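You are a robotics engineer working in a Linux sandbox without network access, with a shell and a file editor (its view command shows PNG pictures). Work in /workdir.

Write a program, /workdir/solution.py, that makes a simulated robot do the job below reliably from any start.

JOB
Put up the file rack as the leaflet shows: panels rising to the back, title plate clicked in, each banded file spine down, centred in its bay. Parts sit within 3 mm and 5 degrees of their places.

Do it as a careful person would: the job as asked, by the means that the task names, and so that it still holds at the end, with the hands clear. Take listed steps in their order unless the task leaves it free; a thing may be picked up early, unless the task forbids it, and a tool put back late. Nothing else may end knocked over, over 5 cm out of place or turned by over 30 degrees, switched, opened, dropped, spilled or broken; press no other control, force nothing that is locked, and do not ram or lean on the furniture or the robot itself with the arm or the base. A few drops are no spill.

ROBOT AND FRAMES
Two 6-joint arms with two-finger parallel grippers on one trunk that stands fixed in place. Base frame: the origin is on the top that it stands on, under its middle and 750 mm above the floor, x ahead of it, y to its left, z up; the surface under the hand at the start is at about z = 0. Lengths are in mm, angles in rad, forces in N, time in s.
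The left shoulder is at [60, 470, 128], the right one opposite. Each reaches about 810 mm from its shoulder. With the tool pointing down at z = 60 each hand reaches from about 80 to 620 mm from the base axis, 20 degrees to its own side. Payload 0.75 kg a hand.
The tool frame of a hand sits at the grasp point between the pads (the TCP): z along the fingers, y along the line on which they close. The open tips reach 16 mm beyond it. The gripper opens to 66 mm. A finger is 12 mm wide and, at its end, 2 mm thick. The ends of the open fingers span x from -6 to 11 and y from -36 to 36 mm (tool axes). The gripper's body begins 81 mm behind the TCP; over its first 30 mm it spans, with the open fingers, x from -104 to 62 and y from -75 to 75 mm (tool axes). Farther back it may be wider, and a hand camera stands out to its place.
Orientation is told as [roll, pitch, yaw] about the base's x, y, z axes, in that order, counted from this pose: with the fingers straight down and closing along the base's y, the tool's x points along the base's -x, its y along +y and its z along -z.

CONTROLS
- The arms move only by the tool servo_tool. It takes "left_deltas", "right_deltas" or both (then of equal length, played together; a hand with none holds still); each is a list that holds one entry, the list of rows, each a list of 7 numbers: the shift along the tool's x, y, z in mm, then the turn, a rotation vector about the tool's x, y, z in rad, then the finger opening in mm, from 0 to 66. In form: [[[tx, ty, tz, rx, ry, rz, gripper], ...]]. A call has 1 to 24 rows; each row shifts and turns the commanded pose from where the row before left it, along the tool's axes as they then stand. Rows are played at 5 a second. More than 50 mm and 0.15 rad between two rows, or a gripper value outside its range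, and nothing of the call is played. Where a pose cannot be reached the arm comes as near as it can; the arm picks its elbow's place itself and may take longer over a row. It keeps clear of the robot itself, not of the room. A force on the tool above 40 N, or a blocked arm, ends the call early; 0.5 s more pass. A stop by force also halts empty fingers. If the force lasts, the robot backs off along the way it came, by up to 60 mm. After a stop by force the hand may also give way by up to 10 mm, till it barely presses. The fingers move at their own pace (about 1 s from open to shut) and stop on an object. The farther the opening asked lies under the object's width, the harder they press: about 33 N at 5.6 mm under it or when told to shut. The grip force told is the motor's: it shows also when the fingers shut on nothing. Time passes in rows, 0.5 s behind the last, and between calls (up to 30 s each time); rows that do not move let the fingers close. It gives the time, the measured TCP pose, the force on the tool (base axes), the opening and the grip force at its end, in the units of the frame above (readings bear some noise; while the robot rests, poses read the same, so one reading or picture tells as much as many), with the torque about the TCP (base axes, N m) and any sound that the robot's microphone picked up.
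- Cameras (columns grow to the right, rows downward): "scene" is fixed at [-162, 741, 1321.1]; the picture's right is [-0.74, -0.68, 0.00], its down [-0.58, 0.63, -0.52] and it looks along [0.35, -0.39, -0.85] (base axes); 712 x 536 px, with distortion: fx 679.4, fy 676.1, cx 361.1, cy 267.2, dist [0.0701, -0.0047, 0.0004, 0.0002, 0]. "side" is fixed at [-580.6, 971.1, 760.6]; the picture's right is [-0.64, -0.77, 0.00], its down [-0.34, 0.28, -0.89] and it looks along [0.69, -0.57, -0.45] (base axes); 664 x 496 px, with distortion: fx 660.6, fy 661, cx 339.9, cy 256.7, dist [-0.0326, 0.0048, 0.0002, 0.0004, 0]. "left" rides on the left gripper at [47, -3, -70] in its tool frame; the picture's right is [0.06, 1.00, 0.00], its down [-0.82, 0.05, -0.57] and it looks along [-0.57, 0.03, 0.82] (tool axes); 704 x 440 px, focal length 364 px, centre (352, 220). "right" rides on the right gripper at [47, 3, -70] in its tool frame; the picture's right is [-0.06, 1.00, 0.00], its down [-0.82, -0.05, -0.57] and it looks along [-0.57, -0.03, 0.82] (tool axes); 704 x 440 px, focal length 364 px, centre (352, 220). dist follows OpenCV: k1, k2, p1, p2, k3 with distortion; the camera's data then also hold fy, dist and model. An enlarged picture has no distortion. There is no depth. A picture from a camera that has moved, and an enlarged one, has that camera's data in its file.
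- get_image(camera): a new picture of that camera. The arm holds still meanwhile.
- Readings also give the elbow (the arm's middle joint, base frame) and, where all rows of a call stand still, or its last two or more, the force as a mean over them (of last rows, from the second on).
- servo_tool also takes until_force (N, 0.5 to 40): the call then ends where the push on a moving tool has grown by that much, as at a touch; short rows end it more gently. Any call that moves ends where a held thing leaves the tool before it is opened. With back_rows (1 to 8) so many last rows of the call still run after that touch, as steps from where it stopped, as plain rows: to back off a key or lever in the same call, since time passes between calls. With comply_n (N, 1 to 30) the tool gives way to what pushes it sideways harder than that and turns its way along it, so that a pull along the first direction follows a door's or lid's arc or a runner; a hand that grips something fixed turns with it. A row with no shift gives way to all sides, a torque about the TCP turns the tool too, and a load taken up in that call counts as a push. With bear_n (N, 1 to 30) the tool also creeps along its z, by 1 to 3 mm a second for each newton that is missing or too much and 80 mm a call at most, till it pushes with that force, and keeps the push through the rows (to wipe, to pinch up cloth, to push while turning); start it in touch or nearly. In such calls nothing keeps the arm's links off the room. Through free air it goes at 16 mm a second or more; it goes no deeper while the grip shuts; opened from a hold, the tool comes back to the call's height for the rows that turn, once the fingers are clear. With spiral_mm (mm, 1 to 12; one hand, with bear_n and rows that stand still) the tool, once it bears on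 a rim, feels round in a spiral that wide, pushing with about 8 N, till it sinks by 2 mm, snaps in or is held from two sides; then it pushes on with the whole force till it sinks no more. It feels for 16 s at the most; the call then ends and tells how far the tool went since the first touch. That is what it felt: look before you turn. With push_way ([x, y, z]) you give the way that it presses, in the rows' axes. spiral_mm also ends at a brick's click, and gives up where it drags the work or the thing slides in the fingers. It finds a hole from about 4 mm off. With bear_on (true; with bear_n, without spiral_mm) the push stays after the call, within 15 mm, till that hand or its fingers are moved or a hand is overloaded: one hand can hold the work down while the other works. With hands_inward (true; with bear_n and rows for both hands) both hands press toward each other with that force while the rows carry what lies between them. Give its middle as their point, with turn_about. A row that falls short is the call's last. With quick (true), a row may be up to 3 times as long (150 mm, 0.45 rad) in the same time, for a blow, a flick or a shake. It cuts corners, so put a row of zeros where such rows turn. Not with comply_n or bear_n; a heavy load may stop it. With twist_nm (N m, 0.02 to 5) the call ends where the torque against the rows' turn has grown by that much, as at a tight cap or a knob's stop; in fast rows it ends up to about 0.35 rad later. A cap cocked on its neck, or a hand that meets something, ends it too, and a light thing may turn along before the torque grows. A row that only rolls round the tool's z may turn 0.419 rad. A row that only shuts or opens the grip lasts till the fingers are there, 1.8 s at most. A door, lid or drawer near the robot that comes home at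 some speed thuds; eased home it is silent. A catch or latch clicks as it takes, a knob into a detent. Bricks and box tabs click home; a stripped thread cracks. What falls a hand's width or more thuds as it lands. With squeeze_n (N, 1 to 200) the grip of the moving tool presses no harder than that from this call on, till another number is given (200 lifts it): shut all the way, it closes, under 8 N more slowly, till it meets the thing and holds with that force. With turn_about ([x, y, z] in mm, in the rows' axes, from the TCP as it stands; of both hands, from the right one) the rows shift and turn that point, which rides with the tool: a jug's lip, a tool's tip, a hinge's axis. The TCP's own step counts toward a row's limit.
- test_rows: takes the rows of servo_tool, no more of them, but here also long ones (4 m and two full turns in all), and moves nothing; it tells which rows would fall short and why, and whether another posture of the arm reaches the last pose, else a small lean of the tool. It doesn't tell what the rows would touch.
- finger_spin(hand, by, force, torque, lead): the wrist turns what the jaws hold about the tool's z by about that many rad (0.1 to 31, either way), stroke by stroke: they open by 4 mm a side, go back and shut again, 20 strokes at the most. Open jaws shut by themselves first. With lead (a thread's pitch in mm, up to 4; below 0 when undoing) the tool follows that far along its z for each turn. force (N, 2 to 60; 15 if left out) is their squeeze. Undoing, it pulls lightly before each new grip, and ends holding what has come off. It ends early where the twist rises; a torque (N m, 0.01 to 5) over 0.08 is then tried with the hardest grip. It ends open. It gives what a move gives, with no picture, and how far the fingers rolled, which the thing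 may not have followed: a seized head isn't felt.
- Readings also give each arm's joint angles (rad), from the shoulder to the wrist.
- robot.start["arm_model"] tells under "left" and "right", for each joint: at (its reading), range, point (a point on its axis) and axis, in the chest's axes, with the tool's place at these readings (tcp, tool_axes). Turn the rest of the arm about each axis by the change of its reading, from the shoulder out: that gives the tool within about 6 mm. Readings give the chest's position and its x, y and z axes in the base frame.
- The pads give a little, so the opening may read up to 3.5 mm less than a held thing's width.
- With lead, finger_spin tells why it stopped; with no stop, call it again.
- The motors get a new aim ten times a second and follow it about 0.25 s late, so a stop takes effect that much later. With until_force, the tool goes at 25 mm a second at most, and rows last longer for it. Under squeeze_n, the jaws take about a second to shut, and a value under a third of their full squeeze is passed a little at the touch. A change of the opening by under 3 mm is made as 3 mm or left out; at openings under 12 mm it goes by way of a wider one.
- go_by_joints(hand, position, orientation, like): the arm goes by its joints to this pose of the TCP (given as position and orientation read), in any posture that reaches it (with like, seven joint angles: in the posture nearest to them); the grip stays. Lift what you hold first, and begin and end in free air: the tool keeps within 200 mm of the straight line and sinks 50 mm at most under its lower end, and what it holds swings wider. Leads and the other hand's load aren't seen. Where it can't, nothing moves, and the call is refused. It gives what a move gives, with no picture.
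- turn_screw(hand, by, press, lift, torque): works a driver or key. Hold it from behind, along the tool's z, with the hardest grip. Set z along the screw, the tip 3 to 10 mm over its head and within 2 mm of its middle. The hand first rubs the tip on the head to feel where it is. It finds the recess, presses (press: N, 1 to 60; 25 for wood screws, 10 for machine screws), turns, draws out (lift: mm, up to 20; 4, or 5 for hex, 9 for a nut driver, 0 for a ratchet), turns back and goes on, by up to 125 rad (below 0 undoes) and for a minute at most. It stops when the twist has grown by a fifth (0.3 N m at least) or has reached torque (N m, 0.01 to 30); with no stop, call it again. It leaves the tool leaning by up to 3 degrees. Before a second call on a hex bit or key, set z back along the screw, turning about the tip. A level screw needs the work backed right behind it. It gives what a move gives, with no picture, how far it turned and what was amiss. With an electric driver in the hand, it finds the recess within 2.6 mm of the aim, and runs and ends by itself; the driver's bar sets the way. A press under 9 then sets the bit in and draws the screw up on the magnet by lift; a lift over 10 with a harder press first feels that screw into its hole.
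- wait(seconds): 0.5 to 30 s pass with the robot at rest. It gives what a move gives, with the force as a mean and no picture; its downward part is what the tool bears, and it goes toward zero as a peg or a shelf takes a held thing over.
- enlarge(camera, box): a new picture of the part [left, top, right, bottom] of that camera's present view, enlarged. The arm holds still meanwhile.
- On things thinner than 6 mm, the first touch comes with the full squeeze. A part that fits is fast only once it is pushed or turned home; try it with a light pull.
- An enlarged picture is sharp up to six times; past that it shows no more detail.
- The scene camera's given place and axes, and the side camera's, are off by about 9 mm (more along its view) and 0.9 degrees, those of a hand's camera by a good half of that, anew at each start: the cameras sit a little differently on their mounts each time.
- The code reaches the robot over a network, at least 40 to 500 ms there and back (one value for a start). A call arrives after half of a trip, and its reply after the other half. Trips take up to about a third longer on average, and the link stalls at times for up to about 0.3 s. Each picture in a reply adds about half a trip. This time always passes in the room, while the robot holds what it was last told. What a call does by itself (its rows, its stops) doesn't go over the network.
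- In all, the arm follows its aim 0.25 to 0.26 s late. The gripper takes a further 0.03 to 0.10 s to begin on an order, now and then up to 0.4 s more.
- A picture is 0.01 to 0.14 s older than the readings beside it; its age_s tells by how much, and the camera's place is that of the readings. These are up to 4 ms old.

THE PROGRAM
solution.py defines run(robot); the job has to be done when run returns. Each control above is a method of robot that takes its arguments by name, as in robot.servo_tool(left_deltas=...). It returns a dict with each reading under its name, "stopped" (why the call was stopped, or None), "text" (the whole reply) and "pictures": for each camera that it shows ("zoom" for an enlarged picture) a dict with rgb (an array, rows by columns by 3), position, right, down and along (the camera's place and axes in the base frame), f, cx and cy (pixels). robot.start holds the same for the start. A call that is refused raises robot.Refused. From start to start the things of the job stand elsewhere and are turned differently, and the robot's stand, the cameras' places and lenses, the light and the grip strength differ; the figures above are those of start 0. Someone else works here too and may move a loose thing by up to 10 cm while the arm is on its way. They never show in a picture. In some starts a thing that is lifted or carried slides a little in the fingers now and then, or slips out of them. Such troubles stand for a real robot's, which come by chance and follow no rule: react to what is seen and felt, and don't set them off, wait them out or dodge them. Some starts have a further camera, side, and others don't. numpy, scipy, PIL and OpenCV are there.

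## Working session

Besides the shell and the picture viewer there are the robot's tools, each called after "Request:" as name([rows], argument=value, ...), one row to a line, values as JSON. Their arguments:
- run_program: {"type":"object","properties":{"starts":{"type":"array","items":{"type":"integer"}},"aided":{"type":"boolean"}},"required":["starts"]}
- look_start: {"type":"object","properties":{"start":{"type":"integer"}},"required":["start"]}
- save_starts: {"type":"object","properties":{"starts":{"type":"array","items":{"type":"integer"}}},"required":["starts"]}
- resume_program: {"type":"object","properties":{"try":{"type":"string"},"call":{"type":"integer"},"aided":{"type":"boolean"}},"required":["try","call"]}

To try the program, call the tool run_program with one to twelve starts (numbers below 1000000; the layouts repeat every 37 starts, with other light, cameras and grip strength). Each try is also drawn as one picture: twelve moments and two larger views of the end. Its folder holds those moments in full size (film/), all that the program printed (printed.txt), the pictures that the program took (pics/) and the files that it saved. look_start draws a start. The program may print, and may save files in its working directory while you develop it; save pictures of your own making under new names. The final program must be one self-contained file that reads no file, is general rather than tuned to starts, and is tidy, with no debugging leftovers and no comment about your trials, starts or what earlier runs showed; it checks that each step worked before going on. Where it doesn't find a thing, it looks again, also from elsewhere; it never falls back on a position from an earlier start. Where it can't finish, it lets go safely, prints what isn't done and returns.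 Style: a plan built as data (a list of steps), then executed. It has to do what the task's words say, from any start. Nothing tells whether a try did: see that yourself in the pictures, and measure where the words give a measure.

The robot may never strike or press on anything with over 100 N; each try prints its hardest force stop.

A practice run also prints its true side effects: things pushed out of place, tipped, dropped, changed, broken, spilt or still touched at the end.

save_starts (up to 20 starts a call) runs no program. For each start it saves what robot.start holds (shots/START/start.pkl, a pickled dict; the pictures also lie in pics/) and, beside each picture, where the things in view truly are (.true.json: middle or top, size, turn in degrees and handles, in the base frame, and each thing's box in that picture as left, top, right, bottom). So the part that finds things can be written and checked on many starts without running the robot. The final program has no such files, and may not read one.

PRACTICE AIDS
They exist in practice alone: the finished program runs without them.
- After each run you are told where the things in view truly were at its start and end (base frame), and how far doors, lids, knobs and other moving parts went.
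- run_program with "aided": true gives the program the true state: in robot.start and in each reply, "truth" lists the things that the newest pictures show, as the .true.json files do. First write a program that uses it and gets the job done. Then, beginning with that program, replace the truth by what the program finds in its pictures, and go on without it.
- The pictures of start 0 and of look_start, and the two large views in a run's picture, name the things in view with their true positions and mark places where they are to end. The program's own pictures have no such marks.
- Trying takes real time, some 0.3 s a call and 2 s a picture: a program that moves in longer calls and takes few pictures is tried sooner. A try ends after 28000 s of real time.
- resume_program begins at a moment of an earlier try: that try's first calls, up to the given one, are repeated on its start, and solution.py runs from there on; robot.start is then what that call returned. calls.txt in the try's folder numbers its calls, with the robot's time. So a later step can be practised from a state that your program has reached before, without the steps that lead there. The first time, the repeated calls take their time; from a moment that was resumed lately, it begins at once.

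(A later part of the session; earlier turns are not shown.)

```bash
cd /workdir && ls && wc -l src/*.py && cat src/a_geom.py src/a_solid.py
```

```text
cams.py
d2.pkl
dev.py
e1.py
e2.py
e3.py
e4.py
e5.py
e6.py
e7.py
kin0.py
lib0.py
m.png
m2.png
mont.py
o0.txt
o1.txt
pics
plt.py
pnp.pkl
runs
seq.pkl
shots
solution.py
src
start0
t.py
t2.py
t3.py
t4.py
t5.py
t6.py
tab.py
th.pkl
vis0.py
   96 src/a_geom.py
   89 src/a_solid.py
  204 src/b_arm.py
  173 src/c_view.py
  116 src/d_things.py
   72 src/e_calib.py
  160 src/f_desk.py
  148 src/g_survey.py
  291 src/h_job.py
   41 src/x_dev.py
 1390 total
import re
from copy import copy
from functools import lru_cache
from itertools import islice, permutations, product
from math import dist

import cv2
import numpy as np
from numpy.linalg import norm
from scipy.ndimage import gaussian_filter1d
from scipy.optimize import least_squares, minimize
from scipy.spatial import ConvexHull
from scipy.spatial.distance import cdist
from scipy.spatial.transform import Rotation

DEG = np.pi / 180


# ---------------------------------------------------------------- rigid poses

def shift(x=0.0, y=0.0, z=0.0):
    T = np.eye(4)
    T[:3, 3] = x, y, z
    return T


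def turn(axis, angle):
    """A turn about the axis "x", "y" or "z"."""
    i, j = {"x": (1, 2), "y": (2, 0), "z": (0, 1)}[axis]
    T = np.eye(4)
    T[i, i] = T[j, j] = np.cos(angle)
    T[j, i] = np.sin(angle)
    T[i, j] = -T[j, i]
    return T


def to_pose(v):
    """The pose for a shift v[:3] and a rotation vector v[3:]."""
    T = shift(*v[:3])
    T[:3, :3] = cv2.Rodrigues(np.array(v[3:6], float))[0]
    return T


def to_vector(T):
    return np.r_[T[:3, 3], Rotation.from_matrix(T[:3, :3]).as_rotvec()]


def inv(T):
    U = np.eye(4)
    U[:3, :3] = T[:3, :3].T
    U[:3, 3] = -T[:3, :3].T @ T[:3, 3]
    return U


def apply(T, points):
    return np.asarray(points, float) @ T[:3, :3].T + T[:3, 3]


def blend(A, B, s):
    """The pose at the fraction s of the straight way from A to B."""
    return A @ to_pose(s * to_vector(inv(A) @ B))


def way_length(A, B):
    """The way from one pose to another in mm; a turn counts with a lever of 330 mm."""
    step = to_vector(inv(A) @ B)
    return max(norm(step[:3]), 330 * norm(step[3:]))


def step_counts(poses, step):
    return [int(way_length(A, B) / step) + 1 for A, B in zip(poses, poses[1:])]


def spreads(mm, degrees):
    return np.r_[[mm] * 3, [degrees * DEG] * 3]


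def flat_pose(x, y, yaw):
    return shift(x, y) @ turn("z", yaw)


def yaw_of(T):
    return np.arctan2(T[1, 0], T[0, 0])


DOWN = np.diag([-1.0, 1.0, -1.0, 1.0])


def tool_pose(position, yaw=0.0, pitch=0.0):
    """Fingers down, turned by yaw; a positive pitch makes the camera look more steeply down."""
    return shift(*position) @ turn("z", yaw) @ turn("y", pitch) @ DOWN


class Trouble(Exception):
    """A step did not work."""



# ---------------------------------------------------------------- shapes

class Solid:
    """A convex body that may be in the way of a hand or of a line of sight."""

    def __init__(self, corners):
        corners = np.array(corners, float)
        hull = ConvexHull(corners)
        self.planes = np.unique(hull.equations.round(5), axis=0)
        pairs = {tuple(sorted(pair)) for a, b, c in hull.simplices for pair in ((a, b), (b, c), (a, c))}
        lines = [np.linspace(corners[a], corners[b], min(int(dist(corners[a], corners[b]) / 25) + 2, 16))
                 for a, b in pairs]
        self.points = np.unique(np.vstack(lines).round(3), axis=0)
        self.centre = corners.mean(0)
        self.radius = norm(corners - self.centre, axis=1).max()

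    def heights(self, points):
        return points @ self.planes[:, :3].T + self.planes[:, 3]

    def distance(self, points):
        return self.heights(points).max(-1)

    def hides(self, points, eye, grow=-0.3):
        a, b = self.heights(points) - grow, self.heights(eye) - grow
        cut = a / np.where(abs(a - b) > 1e-9, a - b, 1e-9)
        enter = np.where(a > 0, np.where(b > 0, 2, cut), 0).max(-1)
        leave = np.where(b > 0, np.where(a > 0, -1, cut), 1).min(-1)
        return enter < leave


def corners(xs, ys, zs):
    return list(product(xs, ys, zs))


def box(xs, ys, zs):
    return Solid(corners(xs, ys, zs))


def clearances(movers, others, enough):
    """The least distance between two lists of (pose, solid), for each of the movers' many poses."""
    least = np.full(len(movers[0][0]), float(enough))
    for pose, b in others:
        into = np.linalg.inv(pose)
        for poses, a in movers:
            T = into @ poses
            near = b.distance(T[:, :3, :3] @ a.centre + T[:, :3, 3]) < a.radius + least
            if near.any():
                R, t = T[near, :3, :3], T[near, None, :3, 3]
                least[near] = np.min([least[near], b.distance(a.points @ R.transpose(0, 2, 1) + t).min(1),
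                                      a.distance((b.points - t) @ R).min(1)], axis=0)
    return least


@lru_cache(maxsize=None)
def fingers(gap):
    return [Solid(corners((-5, 10), (s * gap / 2, s * (gap / 2 + 4)), (16,))
                  + corners((-30, 26), (s * gap / 2, s * (gap / 2 + 34)), (-70,))) for s in (-1, 1)]


HAND_BODY = [box((-104, 62), (-38, 38), (-125, -81)), box((-35, 62), (-75, 75), (-125, -81)),
             box((-35, 45), (-38, 38), (-225, -125))]
FOREARM = box((-35, 35), (-35, 35), (-40, 300))
UPPER_ARM = Solid(corners((-95, -25), (-40, 40), (-300,)) + corners((-90, 35), (-40, 40), (35,)))
PEDESTAL = box((-80, 80), (-80, 80), (-128, 45))
MAST = [box((-50, 50), (-50, 50), (0, 50)),
        Solid(corners((-25, 25), (-25, 25), (50,)) + corners((-220, -170), (-25, 25), (700,)))]


def edge(a, b, outward, sign=0, step=6.0):
    """Samples along an edge: point, direction, outward direction, and +1 if outside is brighter."""
    a, b = np.array(a, float), np.array(b, float)
    count = max(1, round(norm(b - a) / step))
    points = a + (b - a) * ((np.arange(count) + 0.5) / count)[:, None]
    return np.c_[points, np.tile(np.r_[(b - a) / norm(b - a), outward, sign], (count, 1))]


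def rectangle(x, z, half_x, half_y, sign=0, step=6.0):
    """The edges of a level rectangle."""
    return np.vstack(
        [edge((x + s * half_x, 1 - half_y, z), (x + s * half_x, half_y - 1, z), (s, 0, 0), sign, step)
         for s in (-1, 1)]
        + [edge((x + 2 - half_x, s * half_y, z), (x + half_x - 2, s * half_y, z), (0, s, 0), sign, min(step, half_x / 3))
           for s in (-1, 1)])


def moved(T, edges):
    return np.c_[apply(T, edges[:, :3]), edges[:, 3:6] @ T[:3, :3].T, edges[:, 6:9] @ T[:3, :3].T, edges[:, 9]]
```

```bash
cd /workdir && cat src/b_arm.py src/c_view.py
```

```text
# ---------------------------------------------------------------- the arms

class Arm:
    """One arm: its kinematics, its reading errors and moves that allow for joint friction.

    Joint angles are counted so that both arms look alike. True angles are the
    read ones plus `offset`; all poses given to or by this class are true ones.
    """

    UPPER, CRANK, FORE, HAND = 300.15, 59.57, 300.05, 199.83
    LOW = np.array([-3.0, -1.78, 0.3, -3.0, 0.12, -3.0])
    HIGH = np.array([3.0, 1.19, 3.05, 3.0, 2.16, 3.0])
    MIRROR = np.array([-1, 1, 1, -1, 1, -1])
    SIGHT = np.array([-np.sin(28 * DEG), 0, np.cos(28 * DEG)])
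    # Weights of the terms of `lag_terms` (first sag, then friction), and how far they may be off.
    LAG = np.array([-4, 17, 5.5, 6.5, 1, 9, 2.3, 2.2, 6.6, 8.5, 6.9, 1.7, 3.3, 2.3]) * 1e-3
    LAG_SPREAD = np.array([2, 2, 2, 2, 2, 2, 1, 0.4, 1.5, 1.2, 1, 0.4, 0.7, 0.5]) * 1e-3

    def __init__(self, robot, side):
        start = robot.start
        self.robot, self.side = robot, side
        self.shoulder = np.round(np.add(start["arm_model"][side]["point"][1], start["chest position"]))
        self.offset = np.zeros(6)
        self.load = self.in_hand = None
        self.clicked = False
        self.read(start)
        self.opening = float(np.clip(self.gap, 0, 66))
        self.mount = self.told_mount = inv(self.pose) @ camera_pose(start["pictures"][side])
        self.lag = self.LAG.copy()
        self.aim = self.command(self.angles, np.zeros(6))
        self.doubt = np.diag(np.r_[spreads(2, 0.3), self.LAG_SPREAD] ** 2)

    def frames(self, q):
        """Poses of the upper arm and the forearm, both at the elbow, and of the tool."""
        upper = shift(*self.shoulder) @ turn("z", q[0]) @ turn("y", q[1]) @ shift(self.CRANK, 0, self.UPPER)
        fore = upper @ turn("y", q[2])
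        return upper, fore, (fore @ shift(z=self.FORE) @ turn("z", q[3]) @ turn("y", q[4]) @ turn("z", q[5])
                             @ shift(z=self.HAND))

    def solids(self, path=None):
        """The links and the hand as (pose, solid): as they stand, or with one pose for each step of a path."""
        upper, fore, tool = (self.frames(self.angles + self.offset) if path is None
                             else np.array([self.frames(q) for q in path]).swapaxes(0, 1))
        gap = round(self.load.thickness if self.load else self.opening)
        return [(upper, UPPER_ARM), (fore, FOREARM)] + [(tool, solid) for solid in HAND_BODY + fingers(gap)]

    def fk(self, q):
        return self.frames(q)[2]

    def ik(self, T):
        """Joint angles for a tool pose. Beyond reach the elbow's angle falls below its limit."""
        w = T[:3, 3] - self.HAND * T[:3, 2] - self.shoulder
        upper, crank = np.hypot(self.UPPER, self.CRANK), np.arctan2(self.CRANK, self.UPPER)
        cosine = (w @ w - upper ** 2 - self.FORE ** 2) / (2 * upper * self.FORE)
        bend = np.arccos(np.clip(cosine, -1, 1))
        q0 = np.arctan2(w[1], w[0])
        q1 = (np.arctan2(np.hypot(w[0], w[1]), w[2]) - crank
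              - np.arctan2(self.FORE * np.sin(bend), upper + self.FORE * np.cos(bend)))
        q2 = bend + crank
        R = (turn("z", q0) @ turn("y", q1 + q2))[:3, :3].T @ T[:3, :3]
        return np.array([q0, q1, q2 - max(0.0, cosine - 1), np.arctan2(R[1, 2], R[0, 2]),
                         np.arccos(np.clip(R[2, 2], -1, 1)), np.arctan2(R[2, 1], -R[2, 0])])

    def slack(self, q):
        """How far true joint angles stay inside their ranges (negative: outside)."""
        return np.minimum(q - self.offset - self.LOW, self.HIGH - q + self.offset)

    def reaches(self, T, margin=0.04):
        return self.slack(self.ik(T)).min() > margin

    def read(self, reply):
        """Take in a reply: the coarse joint readings are refined by the finer tool position."""
        self.reply = reply
        q = np.delete(reply[self.side + "_joint angles"], 2) * (1 if self.side == "right" else self.MIRROR)
        here = self.fk(q)[:3, 3]
        J = np.array([self.fk(q + d)[:3, 3] - here for d in np.eye(6) * 1e-4]).T / 1e-4
        self.angles = q + J.T @ np.linalg.solve(J @ J.T + 1e4 * np.eye(3), reply[self.side + "_position"] - here)
        self.gap = reply[self.side + "_finger_gap"]
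        self.force = np.array(reply[self.side + "_force"], float)
        self.clicked |= bool(re.search(r"heard:.*(snap|click)", reply["text"]))
        if self.load:
            self.load.pose = self.pose @ self.in_hand

    @property
    def pose(self):
        return self.fk(self.angles + self.offset)

    def lag_terms(self, q, ways):
        """The terms by which joints come to rest off their command, having moved in these directions."""
        _, fore, tool = self.frames(q)
        elbow, wrist, tcp = ((point - self.shoulder) @ [np.cos(q[0]), np.sin(q[0]), 0] / 300
                             for point in (fore[:3, 3], tool[:3, 3] - self.HAND * tool[:3, 2], tool[:3, 3]))
        droop = np.cross(tool[:3, 2], [0, 0, -1]) @ (fore @ turn("z", q[3]))[:3, :3]
        terms = np.zeros((6, len(self.LAG)))
        terms[[1, 1, 1, 2, 2, 3, 4], range(7)] = 1, wrist, tcp - wrist, 1, wrist - elbow, droop[2], droop[1]
        terms[[0, 1, 1, 2, 3, 4, 5], range(7, 14)] = -ways[[0, 1, 1, 2, 3, 4, 5]] * [1, 1, wrist, 1, 1, 1, 1]
        return terms

    def command(self, q, ways):
        return self.fk(q - self.lag_terms(q, ways) @ self.lag)

    def blur(self, mm, degrees):
        """Grow less sure of the pose that the controller aims at."""
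        self.doubt[:6, :6] += np.diag(spreads(mm, degrees) ** 2)

    def learn(self, ways, trusted):
        """A Kalman filter's update of the controller's aim and the lag's weights, after a free move."""
        q, terms = self.ik(self.aim), self.lag_terms(self.angles, ways)
        J = np.array([self.ik(self.aim @ to_pose(d)) - q for d in np.eye(6) * 1e-5]).T / 1e-5
        noise = J * spreads(0.3, 0.11) ** 2 @ J.T + np.diag(np.where(trusted, 1e-3, 0.02) ** 2)
        H = np.c_[J, terms]
        gain = self.doubt @ H.T @ np.linalg.inv(H @ self.doubt @ H.T + noise)
        step = gain @ (self.angles - q - terms @ self.lag)
        self.aim, self.lag = self.aim @ to_pose(step[:6]), self.lag + step[6:]
        self.doubt = self.doubt - gain @ H @ self.doubt

    def send(self, aims, **options):
        """Play commanded poses, one a row."""
        rows = [[*map(float, to_vector(inv(a) @ b)), float(self.opening)] for a, b in zip([self.aim, *aims], aims)]
        self.read(self.robot.servo_tool(**{self.side + "_deltas": [rows]}, **options))
        back, carry = inv(aims[-1]) @ self.aim, np.eye(len(self.doubt))
        carry[:3, :3] = carry[3:6, 3:6] = back[:3, :3]
        carry[:3, 3:6] = np.cross(back[:3, 3], back[:3, :3], axis=0)
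        self.doubt = carry @ self.doubt @ carry.T
        far = np.sqrt(way_length(self.aim, aims[-1]) / 300)
        self.blur(0.2 + far * (1.0 if self.load else 0.4), 0.04 + far * (0.15 if self.load else 0.05))
        self.aim = aims[-1]
        if self.reply["stopped"] or "out of reach" in self.reply["text"]:
            self.aim = self.fk(self.angles)
            self.blur(6, 1)
            raise Trouble(f"the {self.side} arm was stopped: {self.reply['stopped'] or 'no way there'}")

    def drive(self, path, free=True, **options):
        """Go through read joint angles, each joint led by as much as it will lag."""
        path = np.vstack([self.angles, path])
        ways = np.clip(np.diff(path, axis=0) / 6e-4, -1, 1)
        aims = [self.aim]
        for aim in map(self.command, [*path, path[-1]], [ways[0], *ways, ways[-1]]):
            last, parts = aims[-1], int(way_length(aims[-1], aim) / 48) + 1
            aims += [blend(last, aim, (k + 1) / parts) for k in range(parts)]
        for k in range(1, len(aims), 24):
            self.send(aims[k:k + 24], **options)
        DRIVES.append((self.side, path, self.angles.copy(), free))  # DEV
        if free:
            self.learn(ways[-1], (ways[-1] * (path[-1] - path[-5:])).max(0) > 0.002)

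    def route(self, poses, counts=None, about=np.eye(4)):
        """Closely spaced true joint angles through the poses; the frame `about` moves on straight lines."""
        path, back = [self.ik(poses[0])], inv(about)
        for A, B, count in zip(poses, poses[1:], counts or step_counts(poses, 15)):
            step = to_vector(inv(A @ about) @ B @ about)
            path += [self.ik(A @ about @ to_pose(step * (k + 1) / count) @ back) for k in range(count)]

    def follow(self, path, pace=40.0, free=True, **options):
        """Move along a route by about `pace` mm a row at most, easing in and out of each call."""
        if self.slack(path[1:]).min() < -0.03:
            raise Trouble(f"the {self.side} arm cannot reach {np.round(self.fk(path[-1])[:3, 3])}")
        poses = [self.fk(q) for q in path]
        marks = np.cumsum([0] + [max(way_length(a, b), 250 * abs(p - q).max(), 1e-3)
                                 for a, b, p, q in zip(poses, poses[1:], path, path[1:])])
        calls = int(marks[-1] / (15 * pace)) + 1
        for call in range(calls):
            for rows in range(1, 21):
                eased = np.cumsum(np.minimum(np.minimum(np.arange(1, rows + 1), np.arange(rows, 0, -1)), 4))
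                if eased[-1] * pace / 4 >= marks[-1] / calls:
                    break
            where = (call + eased / eased[-1]) / calls * marks[-1]
            self.drive(np.array([np.interp(where, marks, joint) for joint in path.T]).T - self.offset,
                       free, **options)

    def miss(self, T):
        """How far the tool is from a pose, in mm; a degree counts as 2 mm."""
        step = to_vector(inv(self.pose) @ T)
        return max(norm(step[:3]), 2 * norm(step[3:]) / DEG)

    def go(self, *poses, pace=40.0, within=None, free=True):
        """Go through the poses, then close in on the last one until it is met within so many mm."""
        self.follow(self.route([self.pose, *poses]), pace, free)
        for _ in range(4):
            if within is None or self.miss(poses[-1]) < within:
                break
            self.follow(self.route([self.pose, poses[-1]]), pace)

    def grip(self, opening, **options):
        self.opening = opening
        self.send([self.aim] * 2, **options)

    def gaze(self, eye, target, yaw):
        """The tool pose at which the camera, from `eye`, sees the target between the fingers."""
        way = np.subtract(target, eye) / norm(np.subtract(target, eye))
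        across = [-np.sin(yaw), np.cos(yaw), 0]
        T = np.eye(4)
        T[:3, :3] = Rotation.align_vectors([way, across], [self.SIGHT, [0, 1, 0]], [np.inf, 1])[0].as_matrix()
        T[:3, 3] = eye - T[:3, :3] @ self.mount[:3, 3]
        return T

    def take(self, thing, in_hand):
        """Note that the hand now bears a thing, or with None, that it no longer does."""
        change = (thing.weight if thing else 0) - (self.load.weight if self.load else 0)
        self.load, self.in_hand = thing, in_hand
        self.aim = shift(z=-0.7 * change) @ self.aim
        self.blur(0.4 * abs(change), 0.08 * abs(change))


# ---------------------------------------------------------------- pictures

def camera_pose(picture):
    U, _, V = np.linalg.svd(np.c_[picture["right"], picture["down"], picture["along"]])
    T = shift(*picture["position"])
    T[:3, :3] = U @ V
    return T


def sample(image, uv):
    """Image values at a two-dimensional array of pixels."""
    uv = np.clip(uv, -1e4, 1e4).astype(np.float32)
    return cv2.remap(image, uv[..., 0], uv[..., 1], cv2.INTER_LINEAR, borderMode=cv2.BORDER_REPLICATE)


class View:
    """A picture from a hand's camera, with the joint angles at which it was taken."""

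    def __init__(self, picture, arm, others=()):
        self.rgb = np.asarray(picture["rgb"], np.float32)
        self.f, self.centre = picture["f"], np.array([picture["cx"], picture["cy"]]) - 0.5
        self.size = np.array(self.rgb.shape[1::-1])
        self.arm, self.gap, self.others = arm, round(arm.gap), list(others)
        self.angles = arm.ik(camera_pose(picture) @ inv(arm.told_mount))
        self.shades = np.log(self.rgb + 18)
        self.free, self.maps = self.beside_fingers(), {}

    @property
    def pose(self):
        return self.arm.fk(self.angles + self.arm.offset) @ self.arm.mount

    def project(self, points):
        """Pixels of points that are given in the camera's frame."""
        return self.f * points[..., :2] / np.maximum(points[..., 2:], 1.0) + self.centre

    def beside_fingers(self):
        """The pixels that the hand's own fingers leave free."""
        mask = np.zeros(self.size[::-1], np.uint8)
        mask[3:-3, 3:-3] = 1
        for finger in fingers(self.gap):
            points = apply(inv(self.arm.mount), finger.points)
            hull = cv2.convexHull(self.project(points[points[:, 2] > 15]).astype(np.int32))
            cv2.fillConvexPoly(mask, hull, 0)
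            cv2.polylines(mask, [hull], True, 0, int(0.09 * self.f))
        return mask

    def index(self, uv):
        u, v = (np.clip(uv[..., k] + 0.5, 0, self.size[k] - 1).astype(np.int32) for k in (0, 1))
        return v, u

    def sees(self, points, solids):
        """Which points of the room are in the picture and not behind one of the (pose, solid) pairs."""
        camera = self.pose
        seen = self.free[self.index(self.project(apply(inv(camera), points)))] > 0
        for pose, solid in [*solids, *self.others]:
            seen &= ~solid.hides(apply(inv(pose), points), apply(inv(pose), camera[:3, 3]))
        return seen

    def edge_maps(self, spread):
        """How clearly an edge lies within `spread` pixels: 16 ways of growing brighter, then 8 of any change."""
        if 0 not in self.maps:
            image = cv2.GaussianBlur(self.shades, (0, 0), 1.1)
            gy, gx = np.gradient(image, axis=(0, 1))
            mx, my, xx, xy, yy = (g.mean(2) for g in (gx, gy, gx * gx, gx * gy, gy * gy))
            maps = []
            for k in range(24):
                c, s = np.float32([np.cos(k * np.pi / 8), np.sin(k * np.pi / 8)])
                across = np.sqrt(abs(c * c * xx + 2 * c * s * xy + s * s * yy)) if k > 15 else c * mx + s * my
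                r = np.maximum(across - 2 * np.sqrt(abs(s * s * xx - 2 * c * s * xy + c * c * yy)) - 0.003, 0)
                step = round(1.3 * float(s)), round(1.3 * float(c))
                crest = (across >= np.roll(across, step, (0, 1))) & (across >= np.roll(across, np.negative(step), (0, 1)))
                maps.append((255 * crest * r / (r + 0.008)).astype(np.uint8))
            self.maps[0] = maps
        if spread not in self.maps:
            disc = cv2.getStructuringElement(cv2.MORPH_ELLIPSE, (2 * spread + 1,) * 2)
            maps = np.array([cv2.GaussianBlur(cv2.dilate(m, disc), (0, 0), 0.3 + 0.4 * spread)
                             for m in self.maps[0]])
            maps[:, self.free == 0] = 40 + 12 * min(spread, 5)
            self.maps[spread] = maps
        return self.maps[spread]

    def scores(self, edges, poses, tolerance):
        """How well the edge samples match the picture at each of many poses, from 0 to 1."""
        poses = (inv(self.pose) @ poses).astype(np.float32)
        points, along, outward = (np.einsum("nij,mj->nmi", poses[:, :3, :3], edges[:, k:k + 3].astype(np.float32),
                                            optimize=True) for k in (0, 3, 6))
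        points += poses[:, None, :3, 3]
        normal = np.cross(points, along)
        normal *= np.sign((normal * outward).sum(-1, keepdims=True))
        way = np.round(np.arctan2(normal[..., 1], normal[..., 0]) * 8 / np.pi).astype(int)
        way = np.where(edges[:, 9] != 0, (way + 8 * (edges[:, 9] < 0)) % 16, 16 + way % 8)
        spread = int(np.clip(round(tolerance * self.f / max(np.median(points[..., 2]), 150)), 1, 14))
        return self.edge_maps(spread)[(way, *self.index(self.project(points)))].mean(1) / 255

    def find_edges(self, edges, reach):
        """Search across each edge sample (camera frame): the pixels found, the normals, which count."""
        uv = self.project(edges[:, :3])
        normal = np.cross(edges[:, :3], edges[:, 3:6])
        normal = normal[:, :2] * np.sign((normal * edges[:, 6:9]).sum(1, keepdims=True) + 1e-9)
        normal /= norm(normal, axis=1, keepdims=True) + 1e-9
        s = np.arange(-np.ceil(reach) - 3, np.ceil(reach) + 3.01, 0.5)
        line, along = uv[:, None] + normal[:, None] * s[:, None], normal[:, None, ::-1] * [-1, 1]
        profile = np.mean([sample(self.shades, line + k * along) for k in (-2, -1, 0, 1, 2)], axis=0)
        profile = np.exp(profile)
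        slope = 2 * gaussian_filter1d(profile / profile.mean(1, keepdims=True), 1.6, axis=1, order=1)
        strength = np.where(edges[:, 9:] != 0, edges[:, 9:] * slope.mean(2), np.sqrt((slope ** 2).mean(2)))
        crest = (strength >= np.roll(strength, 1, 1)) & (strength >= np.roll(strength, -1, 1)) & (strength > 0.008)
        worth = (crest * np.sqrt(abs(strength)) * np.exp(-(s / reach) ** 2))[:, 6:-6]
        i, best = np.arange(len(uv)), 6 + worth.argmax(1)
        before, peak, after = strength[i, best - 1], strength[i, best], strength[i, best + 1]
        found = s[best] + 0.25 * np.clip((before - after) / np.minimum(before - 2 * peak + after, -1e-9), -1, 1)
        return uv + normal * found[:, None], normal, worth.max(1) > 0


def distinct(found, score, apart, count):
    """The best few rows of a search that differ from each other by more than `apart` somewhere."""
    kept = []
    for k in range(len(found)):
        if len(kept) < count and all((abs(found[k] - found[j]) > apart).any() for j in kept):
            kept.append(k)
    return found[kept], score[kept]


def search(sights, place, spans, steps, keep=60):
    """Scan a grid of parameters, narrowing in on those whose pose `place(x)` matches best.

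    A sight is a view with the edge samples to look for. Gives parameters and scores, best first.
    """
    steps = np.array(steps, float)
    found = np.array(list(product(*(np.arange(-round(span / step), round(span / step) + 1) * step
                                    for span, step in zip(spans, steps)))))
    around = np.array(list(product((-1, 0, 1), repeat=len(steps))))
    while True:
        thin = max(1, int(max(len(edges) for _, edges in sights) * len(found) / 2e6))
        score = np.concatenate([np.mean([view.scores(edges[::thin], place(part), 0.6 * steps[0])
                                         for view, edges in sights], axis=0)
                                for part in np.array_split(found, len(found) // 8000 + 1)])
        order = np.argsort(-score)
        if steps[0] <= 1:
            return found[order], score[order]
        steps /= 2
        best = found[order[:keep * (4 if steps[0] > 2 else 1)]]
        found = np.unique((best[:, None] + around * steps).reshape(-1, len(steps)).round(6), axis=0)


def fit(sights, poses, spreads, reaches=(4, 3, 2, 1.5), start=0.0):
    """Adjust parameters until the edge samples lie on the pictures' edges.

    `poses(x)` gives, for each sight, the samples' frame as seen from the camera; `spreads` tells
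    how far each parameter may be from zero. Gives them, and for each sight the share that fits.
    """
    x, spreads = np.zeros(len(spreads)) + start, np.array(spreads, float)
    for reach in reaches:
        now, nudged = poses(x), [poses(x + d) for d in np.diag(1e-4 * spreads)]
        rows, shares = [], []
        for k, (view, edges) in enumerate(sights):
            here = moved(now[k], edges)
            scale = max(1.0, 0.6 * view.f / np.median(here[:, 2]))
            found, normal, good = view.find_edges(here, reach * scale)
            errors = np.array([((view.project(apply(P[k], edges[:, :3])) - found) * normal).sum(1) / scale
                               for P in [now, *nudged]])
            rows.append(np.c_[errors[0], 1e4 * (errors[1:] - errors[0]).T,
                              np.full(len(edges), min(1.0, 60 / len(edges)))][good])
            shares.append(np.mean(good & (abs(errors[0]) < 1.0)))
        rows = np.vstack(rows)
        error, J, step = rows[:, 0], rows[:, 1:-1], np.zeros(len(x))
        for _ in range(5):
            weight = rows[:, -1] / (1 + ((error + J @ step) / (0.3 * reach)) ** 2) ** 2 / 0.6 ** 2
            step = -np.linalg.solve((J.T * weight) @ J + np.eye(len(x)), (J.T * weight) @ error + x / spreads)
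        x += step * spreads
    return x, np.array(shares)
```

```bash
cd /workdir && cat src/d_things.py src/e_calib.py
```

```text
# ---------------------------------------------------------------- the things of the job

BASE_TOP, TENON = 28.0, 22.3
SLOTS = (100.0, 60.0, 20.0, -20.0, -60.0)
TITLE_SLOT = -104.3
NO_EDGES = np.zeros((0, 10))


class Thing:
    """A rigid thing. Upright parts have x along their length and the origin under their middle."""

    def __init__(self, kind, solids, edges, length=0.0, height=0.0, thickness=0.0, weight=0.0, name=None):
        self.kind, self.name, self.solids, self.edges = kind, name or kind, solids, edges
        self.length, self.height, self.thickness, self.weight = length, height, thickness, weight
        self.across = np.eye(3)[2 if kind == "base" else 1]
        self.support = self.local = self.home = None

    @property
    def pose(self):
        return self.support.pose @ self.local if self.support else self.local

    @pose.setter
    def pose(self, T):
        self.local = inv(self.support.pose) @ T if self.support else T

    def rest_on(self, support):
        """From now on the thing moves with this support."""
        pose = self.pose
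        self.support = support
        self.pose = pose

    def clear_edges(self, eye):
        """The edge samples that stand apart as seen from a point: of a narrow rim, only the outer ones."""
        way = eye - self.edges[:, :3]
        way /= norm(way, axis=1, keepdims=True)
        outward = self.edges[:, 6:9]
        face, rim = outward * self.across, outward * (1 - self.across)
        face, rim = ((way * v).sum(1) / (norm(v, axis=1) + 1e-9) for v in (face, rim))
        return self.edges[(rim * face <= 0) | ((face > 0) & (rim * self.thickness > 3.5))]

    @property
    def corners(self):
        return apply(self.pose, corners(*np.c_[self.edges[:, :3].min(0), self.edges[:, :3].max(0)]))


def make_base():
    edges = [rectangle(x, BASE_TOP, 3.8, 60.8, 1) for x in SLOTS] + [rectangle(TITLE_SLOT, BASE_TOP, 3.9, 35.9, 1)]
    rim = plate_edges([(120, -120), (120, 120), (-120, 120), (-120, -120)], BASE_TOP, 8)
    edges.append(moved(shift(z=BASE_TOP / 2) @ turn("x", 90 * DEG), rim))
    return Thing("base", [box((-120, 120), (-120, 120), (0, BASE_TOP))], np.vstack(edges), thickness=BASE_TOP)


def plate_edges(outline, thickness, step):
    """The edges of both faces of a plate whose outline (x, z) runs anticlockwise."""
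    edges = []
    for (x0, z0), (x1, z1) in zip(outline, outline[1:] + outline[:1]):
        for y in (-thickness / 2, thickness / 2):
            edges.append(edge((x0, y, z0), (x1, y, z1), (z1 - z0, np.sign(y), x0 - x1), 0, step))
    return np.vstack(edges)


def make_panel(height, radius=25.0):
    arc = [(75 - radius + radius * np.cos(a), height - radius + radius * np.sin(a))
           for a in np.linspace(0, np.pi / 2, 7)]
    half = [(60, 0), (60, TENON), (75, TENON), *arc]
    outline = half + [(-x, z) for x, z in half[::-1]]
    solids = [Solid([(x, y, z) for x, z in outline[2:-2] for y in (-3, 3)]), box((-60, 60), (-3, 3), (0, TENON + 1))]
    return Thing("panel", solids, plate_edges(outline, 6, 6), 150, height, 6, height / 180, f"{height} mm panel")


def make_title():
    outline = [(35, 0), (35, 34), (-35, 34), (-35, 0)]
    ends = [edge((x, -3, 34), (x, 3, 34), (x, 0, 0), 0, 2) for x in (-35, 35)]
    return Thing("title", [box((-35, 35), (-3, 3), (0, 34))], np.vstack([plate_edges(outline, 6, 4), *ends]),
                 70, 34, 6, 0.5, "title plate")


def make_file(colour):
    edges = [plate_edges([(180, 0), (180, 235), (-180, 235), (-180, 0)], 18, 9)]
    for y in (-9, 9):
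        label = moved(shift(0, y, 198.5) @ turn("x", 90 * DEG), rectangle(0, 0, 50, 17.5, 0, 9))
        edges += [label + [0, 0, 0, 0, 0, 0, 0, np.sign(y), 0, 0]]
    return Thing("file", [box((-180, 180), (-9, 9), (0, 235))], np.vstack(edges), 360, 235, 18, 4.5, f"{colour} file")


def make_stand():
    walls = [box((-130, 130), (y - 13, y + 13), (0, 50)) for y in (-54, 0, 54)]
    walls += [box((-130, 130), (s * 93, s * 105), (0, 50)) for s in (-1, 1)]
    return Thing("stand", walls, NO_EDGES)


def make_holder():
    return Thing("holder", [box((-125, 125), (-106, 106), (0, 20))], NO_EDGES)


def on_desk(centre):
    """Poses for rows of (dy, dx, yaw): `centre` shifted along its own level axes and turned about the upright."""
    def place(rows):
        poses = np.tile(np.eye(4), (len(rows), 1, 1))
        poses[:, :3, :3] = Rotation.from_rotvec(rows[:, 2:3] * [0, 0, 1]).as_matrix() @ centre[:3, :3]
        poses[:, :3, 3] = centre[:3, 3] + rows[:, 1::-1] @ turn("z", yaw_of(centre))[:3, :2].T
        return poses
    return place


def in_plane(pose, height):
    """Poses for rows of (dx, dz, tilt): an upright part shifted in its plane and tilted about its top."""
    return lambda rows: pose @ np.array([shift(x, 0, z + height) @ turn("y", tilt) @ shift(z=-height)
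                                         for x, z, tilt in rows])


def leaning(pose, height):
    """Poses for rows of (dy,): a plate leaning in its slot, with its top so far to the side."""
    return lambda rows: pose @ np.array([shift(z=10) @ turn("x", -y / (height - 10)) @ shift(z=-10) for y, in rows])


# ---------------------------------------------------------------- calibration

FINGER_LINES = [((8, 33, 16), (-0.3, 33, 16)), ((-2.5, 33.2, 13.2), (-20, 37.7, -40)),
                ((3, 35.4, -6.6), (8.8, 38.1, -35)), ((0.1, 35.4, -7.3), (-10.7, 38.05, -40)),
                ((8.6, 36.3, 14), (16.7, 52.5, -25))]
FINGER_EDGES = np.vstack([edge(np.multiply(a, (1, s, 1)), np.multiply(b, (1, s, 1)), (1, s, 0), 0, dist(a, b) / 14)
                          for s in (-1, 1) for a, b in FINGER_LINES])
OFFSET_SPREADS = np.array([1.5, 0.7, 0.7, 3, 2, 3]) * DEG


def fit_mount(view):
    """How the camera sits on its hand, from the edges of the open fingers: the share that fits, the pose."""
    view = copy(view)
    view.free, view.maps = np.ones_like(view.free), {}
    told, sights, results = view.arm.told_mount, [(view, FINGER_EDGES)], []
    tool = view.pose @ inv(told)
    found = search(sights, lambda rows: tool @ np.array([shift(*-row) for row in rows]),
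                   (14, 12, 18), (2, 2, 2), 20)
    for row in distinct(*found, 1.5, 4)[0]:
        rough = shift(*row) @ told
        x, shares = fit(sights, lambda x: [inv(rough @ to_pose(x))], spreads(3, 0.4), (4, 3, 2, 1.5, 1))
        results.append((shares[0], to_vector(inv(told) @ rough @ to_pose(x))))
    return max(results, key=lambda result: result[0])


def calibrate_mount(arm, views):
    good = list(islice((x for share, x in map(fit_mount, views) if share > 0.92), 3))
    if not good:
        raise Trouble(f"the {arm.side} camera does not make out its fingers")
    arm.mount = arm.told_mount @ to_pose(np.median(good, axis=0))


def sight_base(view, base, near, span):
    """The base in one picture, whatever the camera's errors: the share that fits, its pose there, its edges."""
    place, results = on_desk(near), []
    clear = base.clear_edges(apply(inv(near), view.pose[:3, 3]))
    found, _ = search([(view, clear)], place, (span, span, 12 * DEG), (8, 8, 4 * DEG))
    for pitch in (0, -40, 40):
        rough = place(found[:1])[0] @ shift(pitch, 0, BASE_TOP)
        edges = clear[view.sees(apply(rough @ shift(z=-BASE_TOP), clear[:, :3]), [])]
        if len(edges) > 0.45 * len(clear):
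            def seen(x):
                return [inv(view.pose) @ rough @ to_pose(x) @ shift(z=-BASE_TOP)]
            x, shares = fit([(view, edges)], seen, spreads(15, 4), (8, 6, 4, 3, 2, 1.5))
            results.append((shares[0], seen(x)[0], edges))
    return max(results, key=lambda result: result[0], default=(0, None, None))


def calibrate_joints(sightings):
    """Find the joints' reading errors from sightings (view, base in the view, edges). Gives the base's pose."""
    mounts = {view.arm: view.arm.mount for view, _, _ in sightings}
    rough = sightings[0][0].pose @ sightings[0][1]
    scale = np.r_[100, 100, 1, np.tile(np.r_[OFFSET_SPREADS, spreads(0.6, 0.15)], len(mounts))]

    def base_pose(x):
        return flat_pose(*(x[:3] + [rough[0, 3], rough[1, 3], yaw_of(rough)]))

    def poses(x):
        for (arm, mount), part in zip(mounts.items(), x[3:].reshape(-1, 12)):
            arm.offset, arm.mount = part[:6], mount @ to_pose(part[6:])
        return [inv(view.pose) @ base_pose(x) for view, _, _ in sightings]

    def errors(x):
        return np.concatenate([x] + [(view.project(apply(a, edges[::15, :3])) - view.project(apply(b, edges[::15, :3]))).ravel()
                                     for a, (view, b, edges) in zip(poses(x * scale), sightings)])

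    x = least_squares(errors, np.zeros(len(scale)), loss="soft_l1").x * scale
    x, shares = fit([(view, edges) for view, _, edges in sightings], poses, scale, (4, 3, 2, 1.5, 1.5), x)
    poses(x)
    return base_pose(x), shares
```

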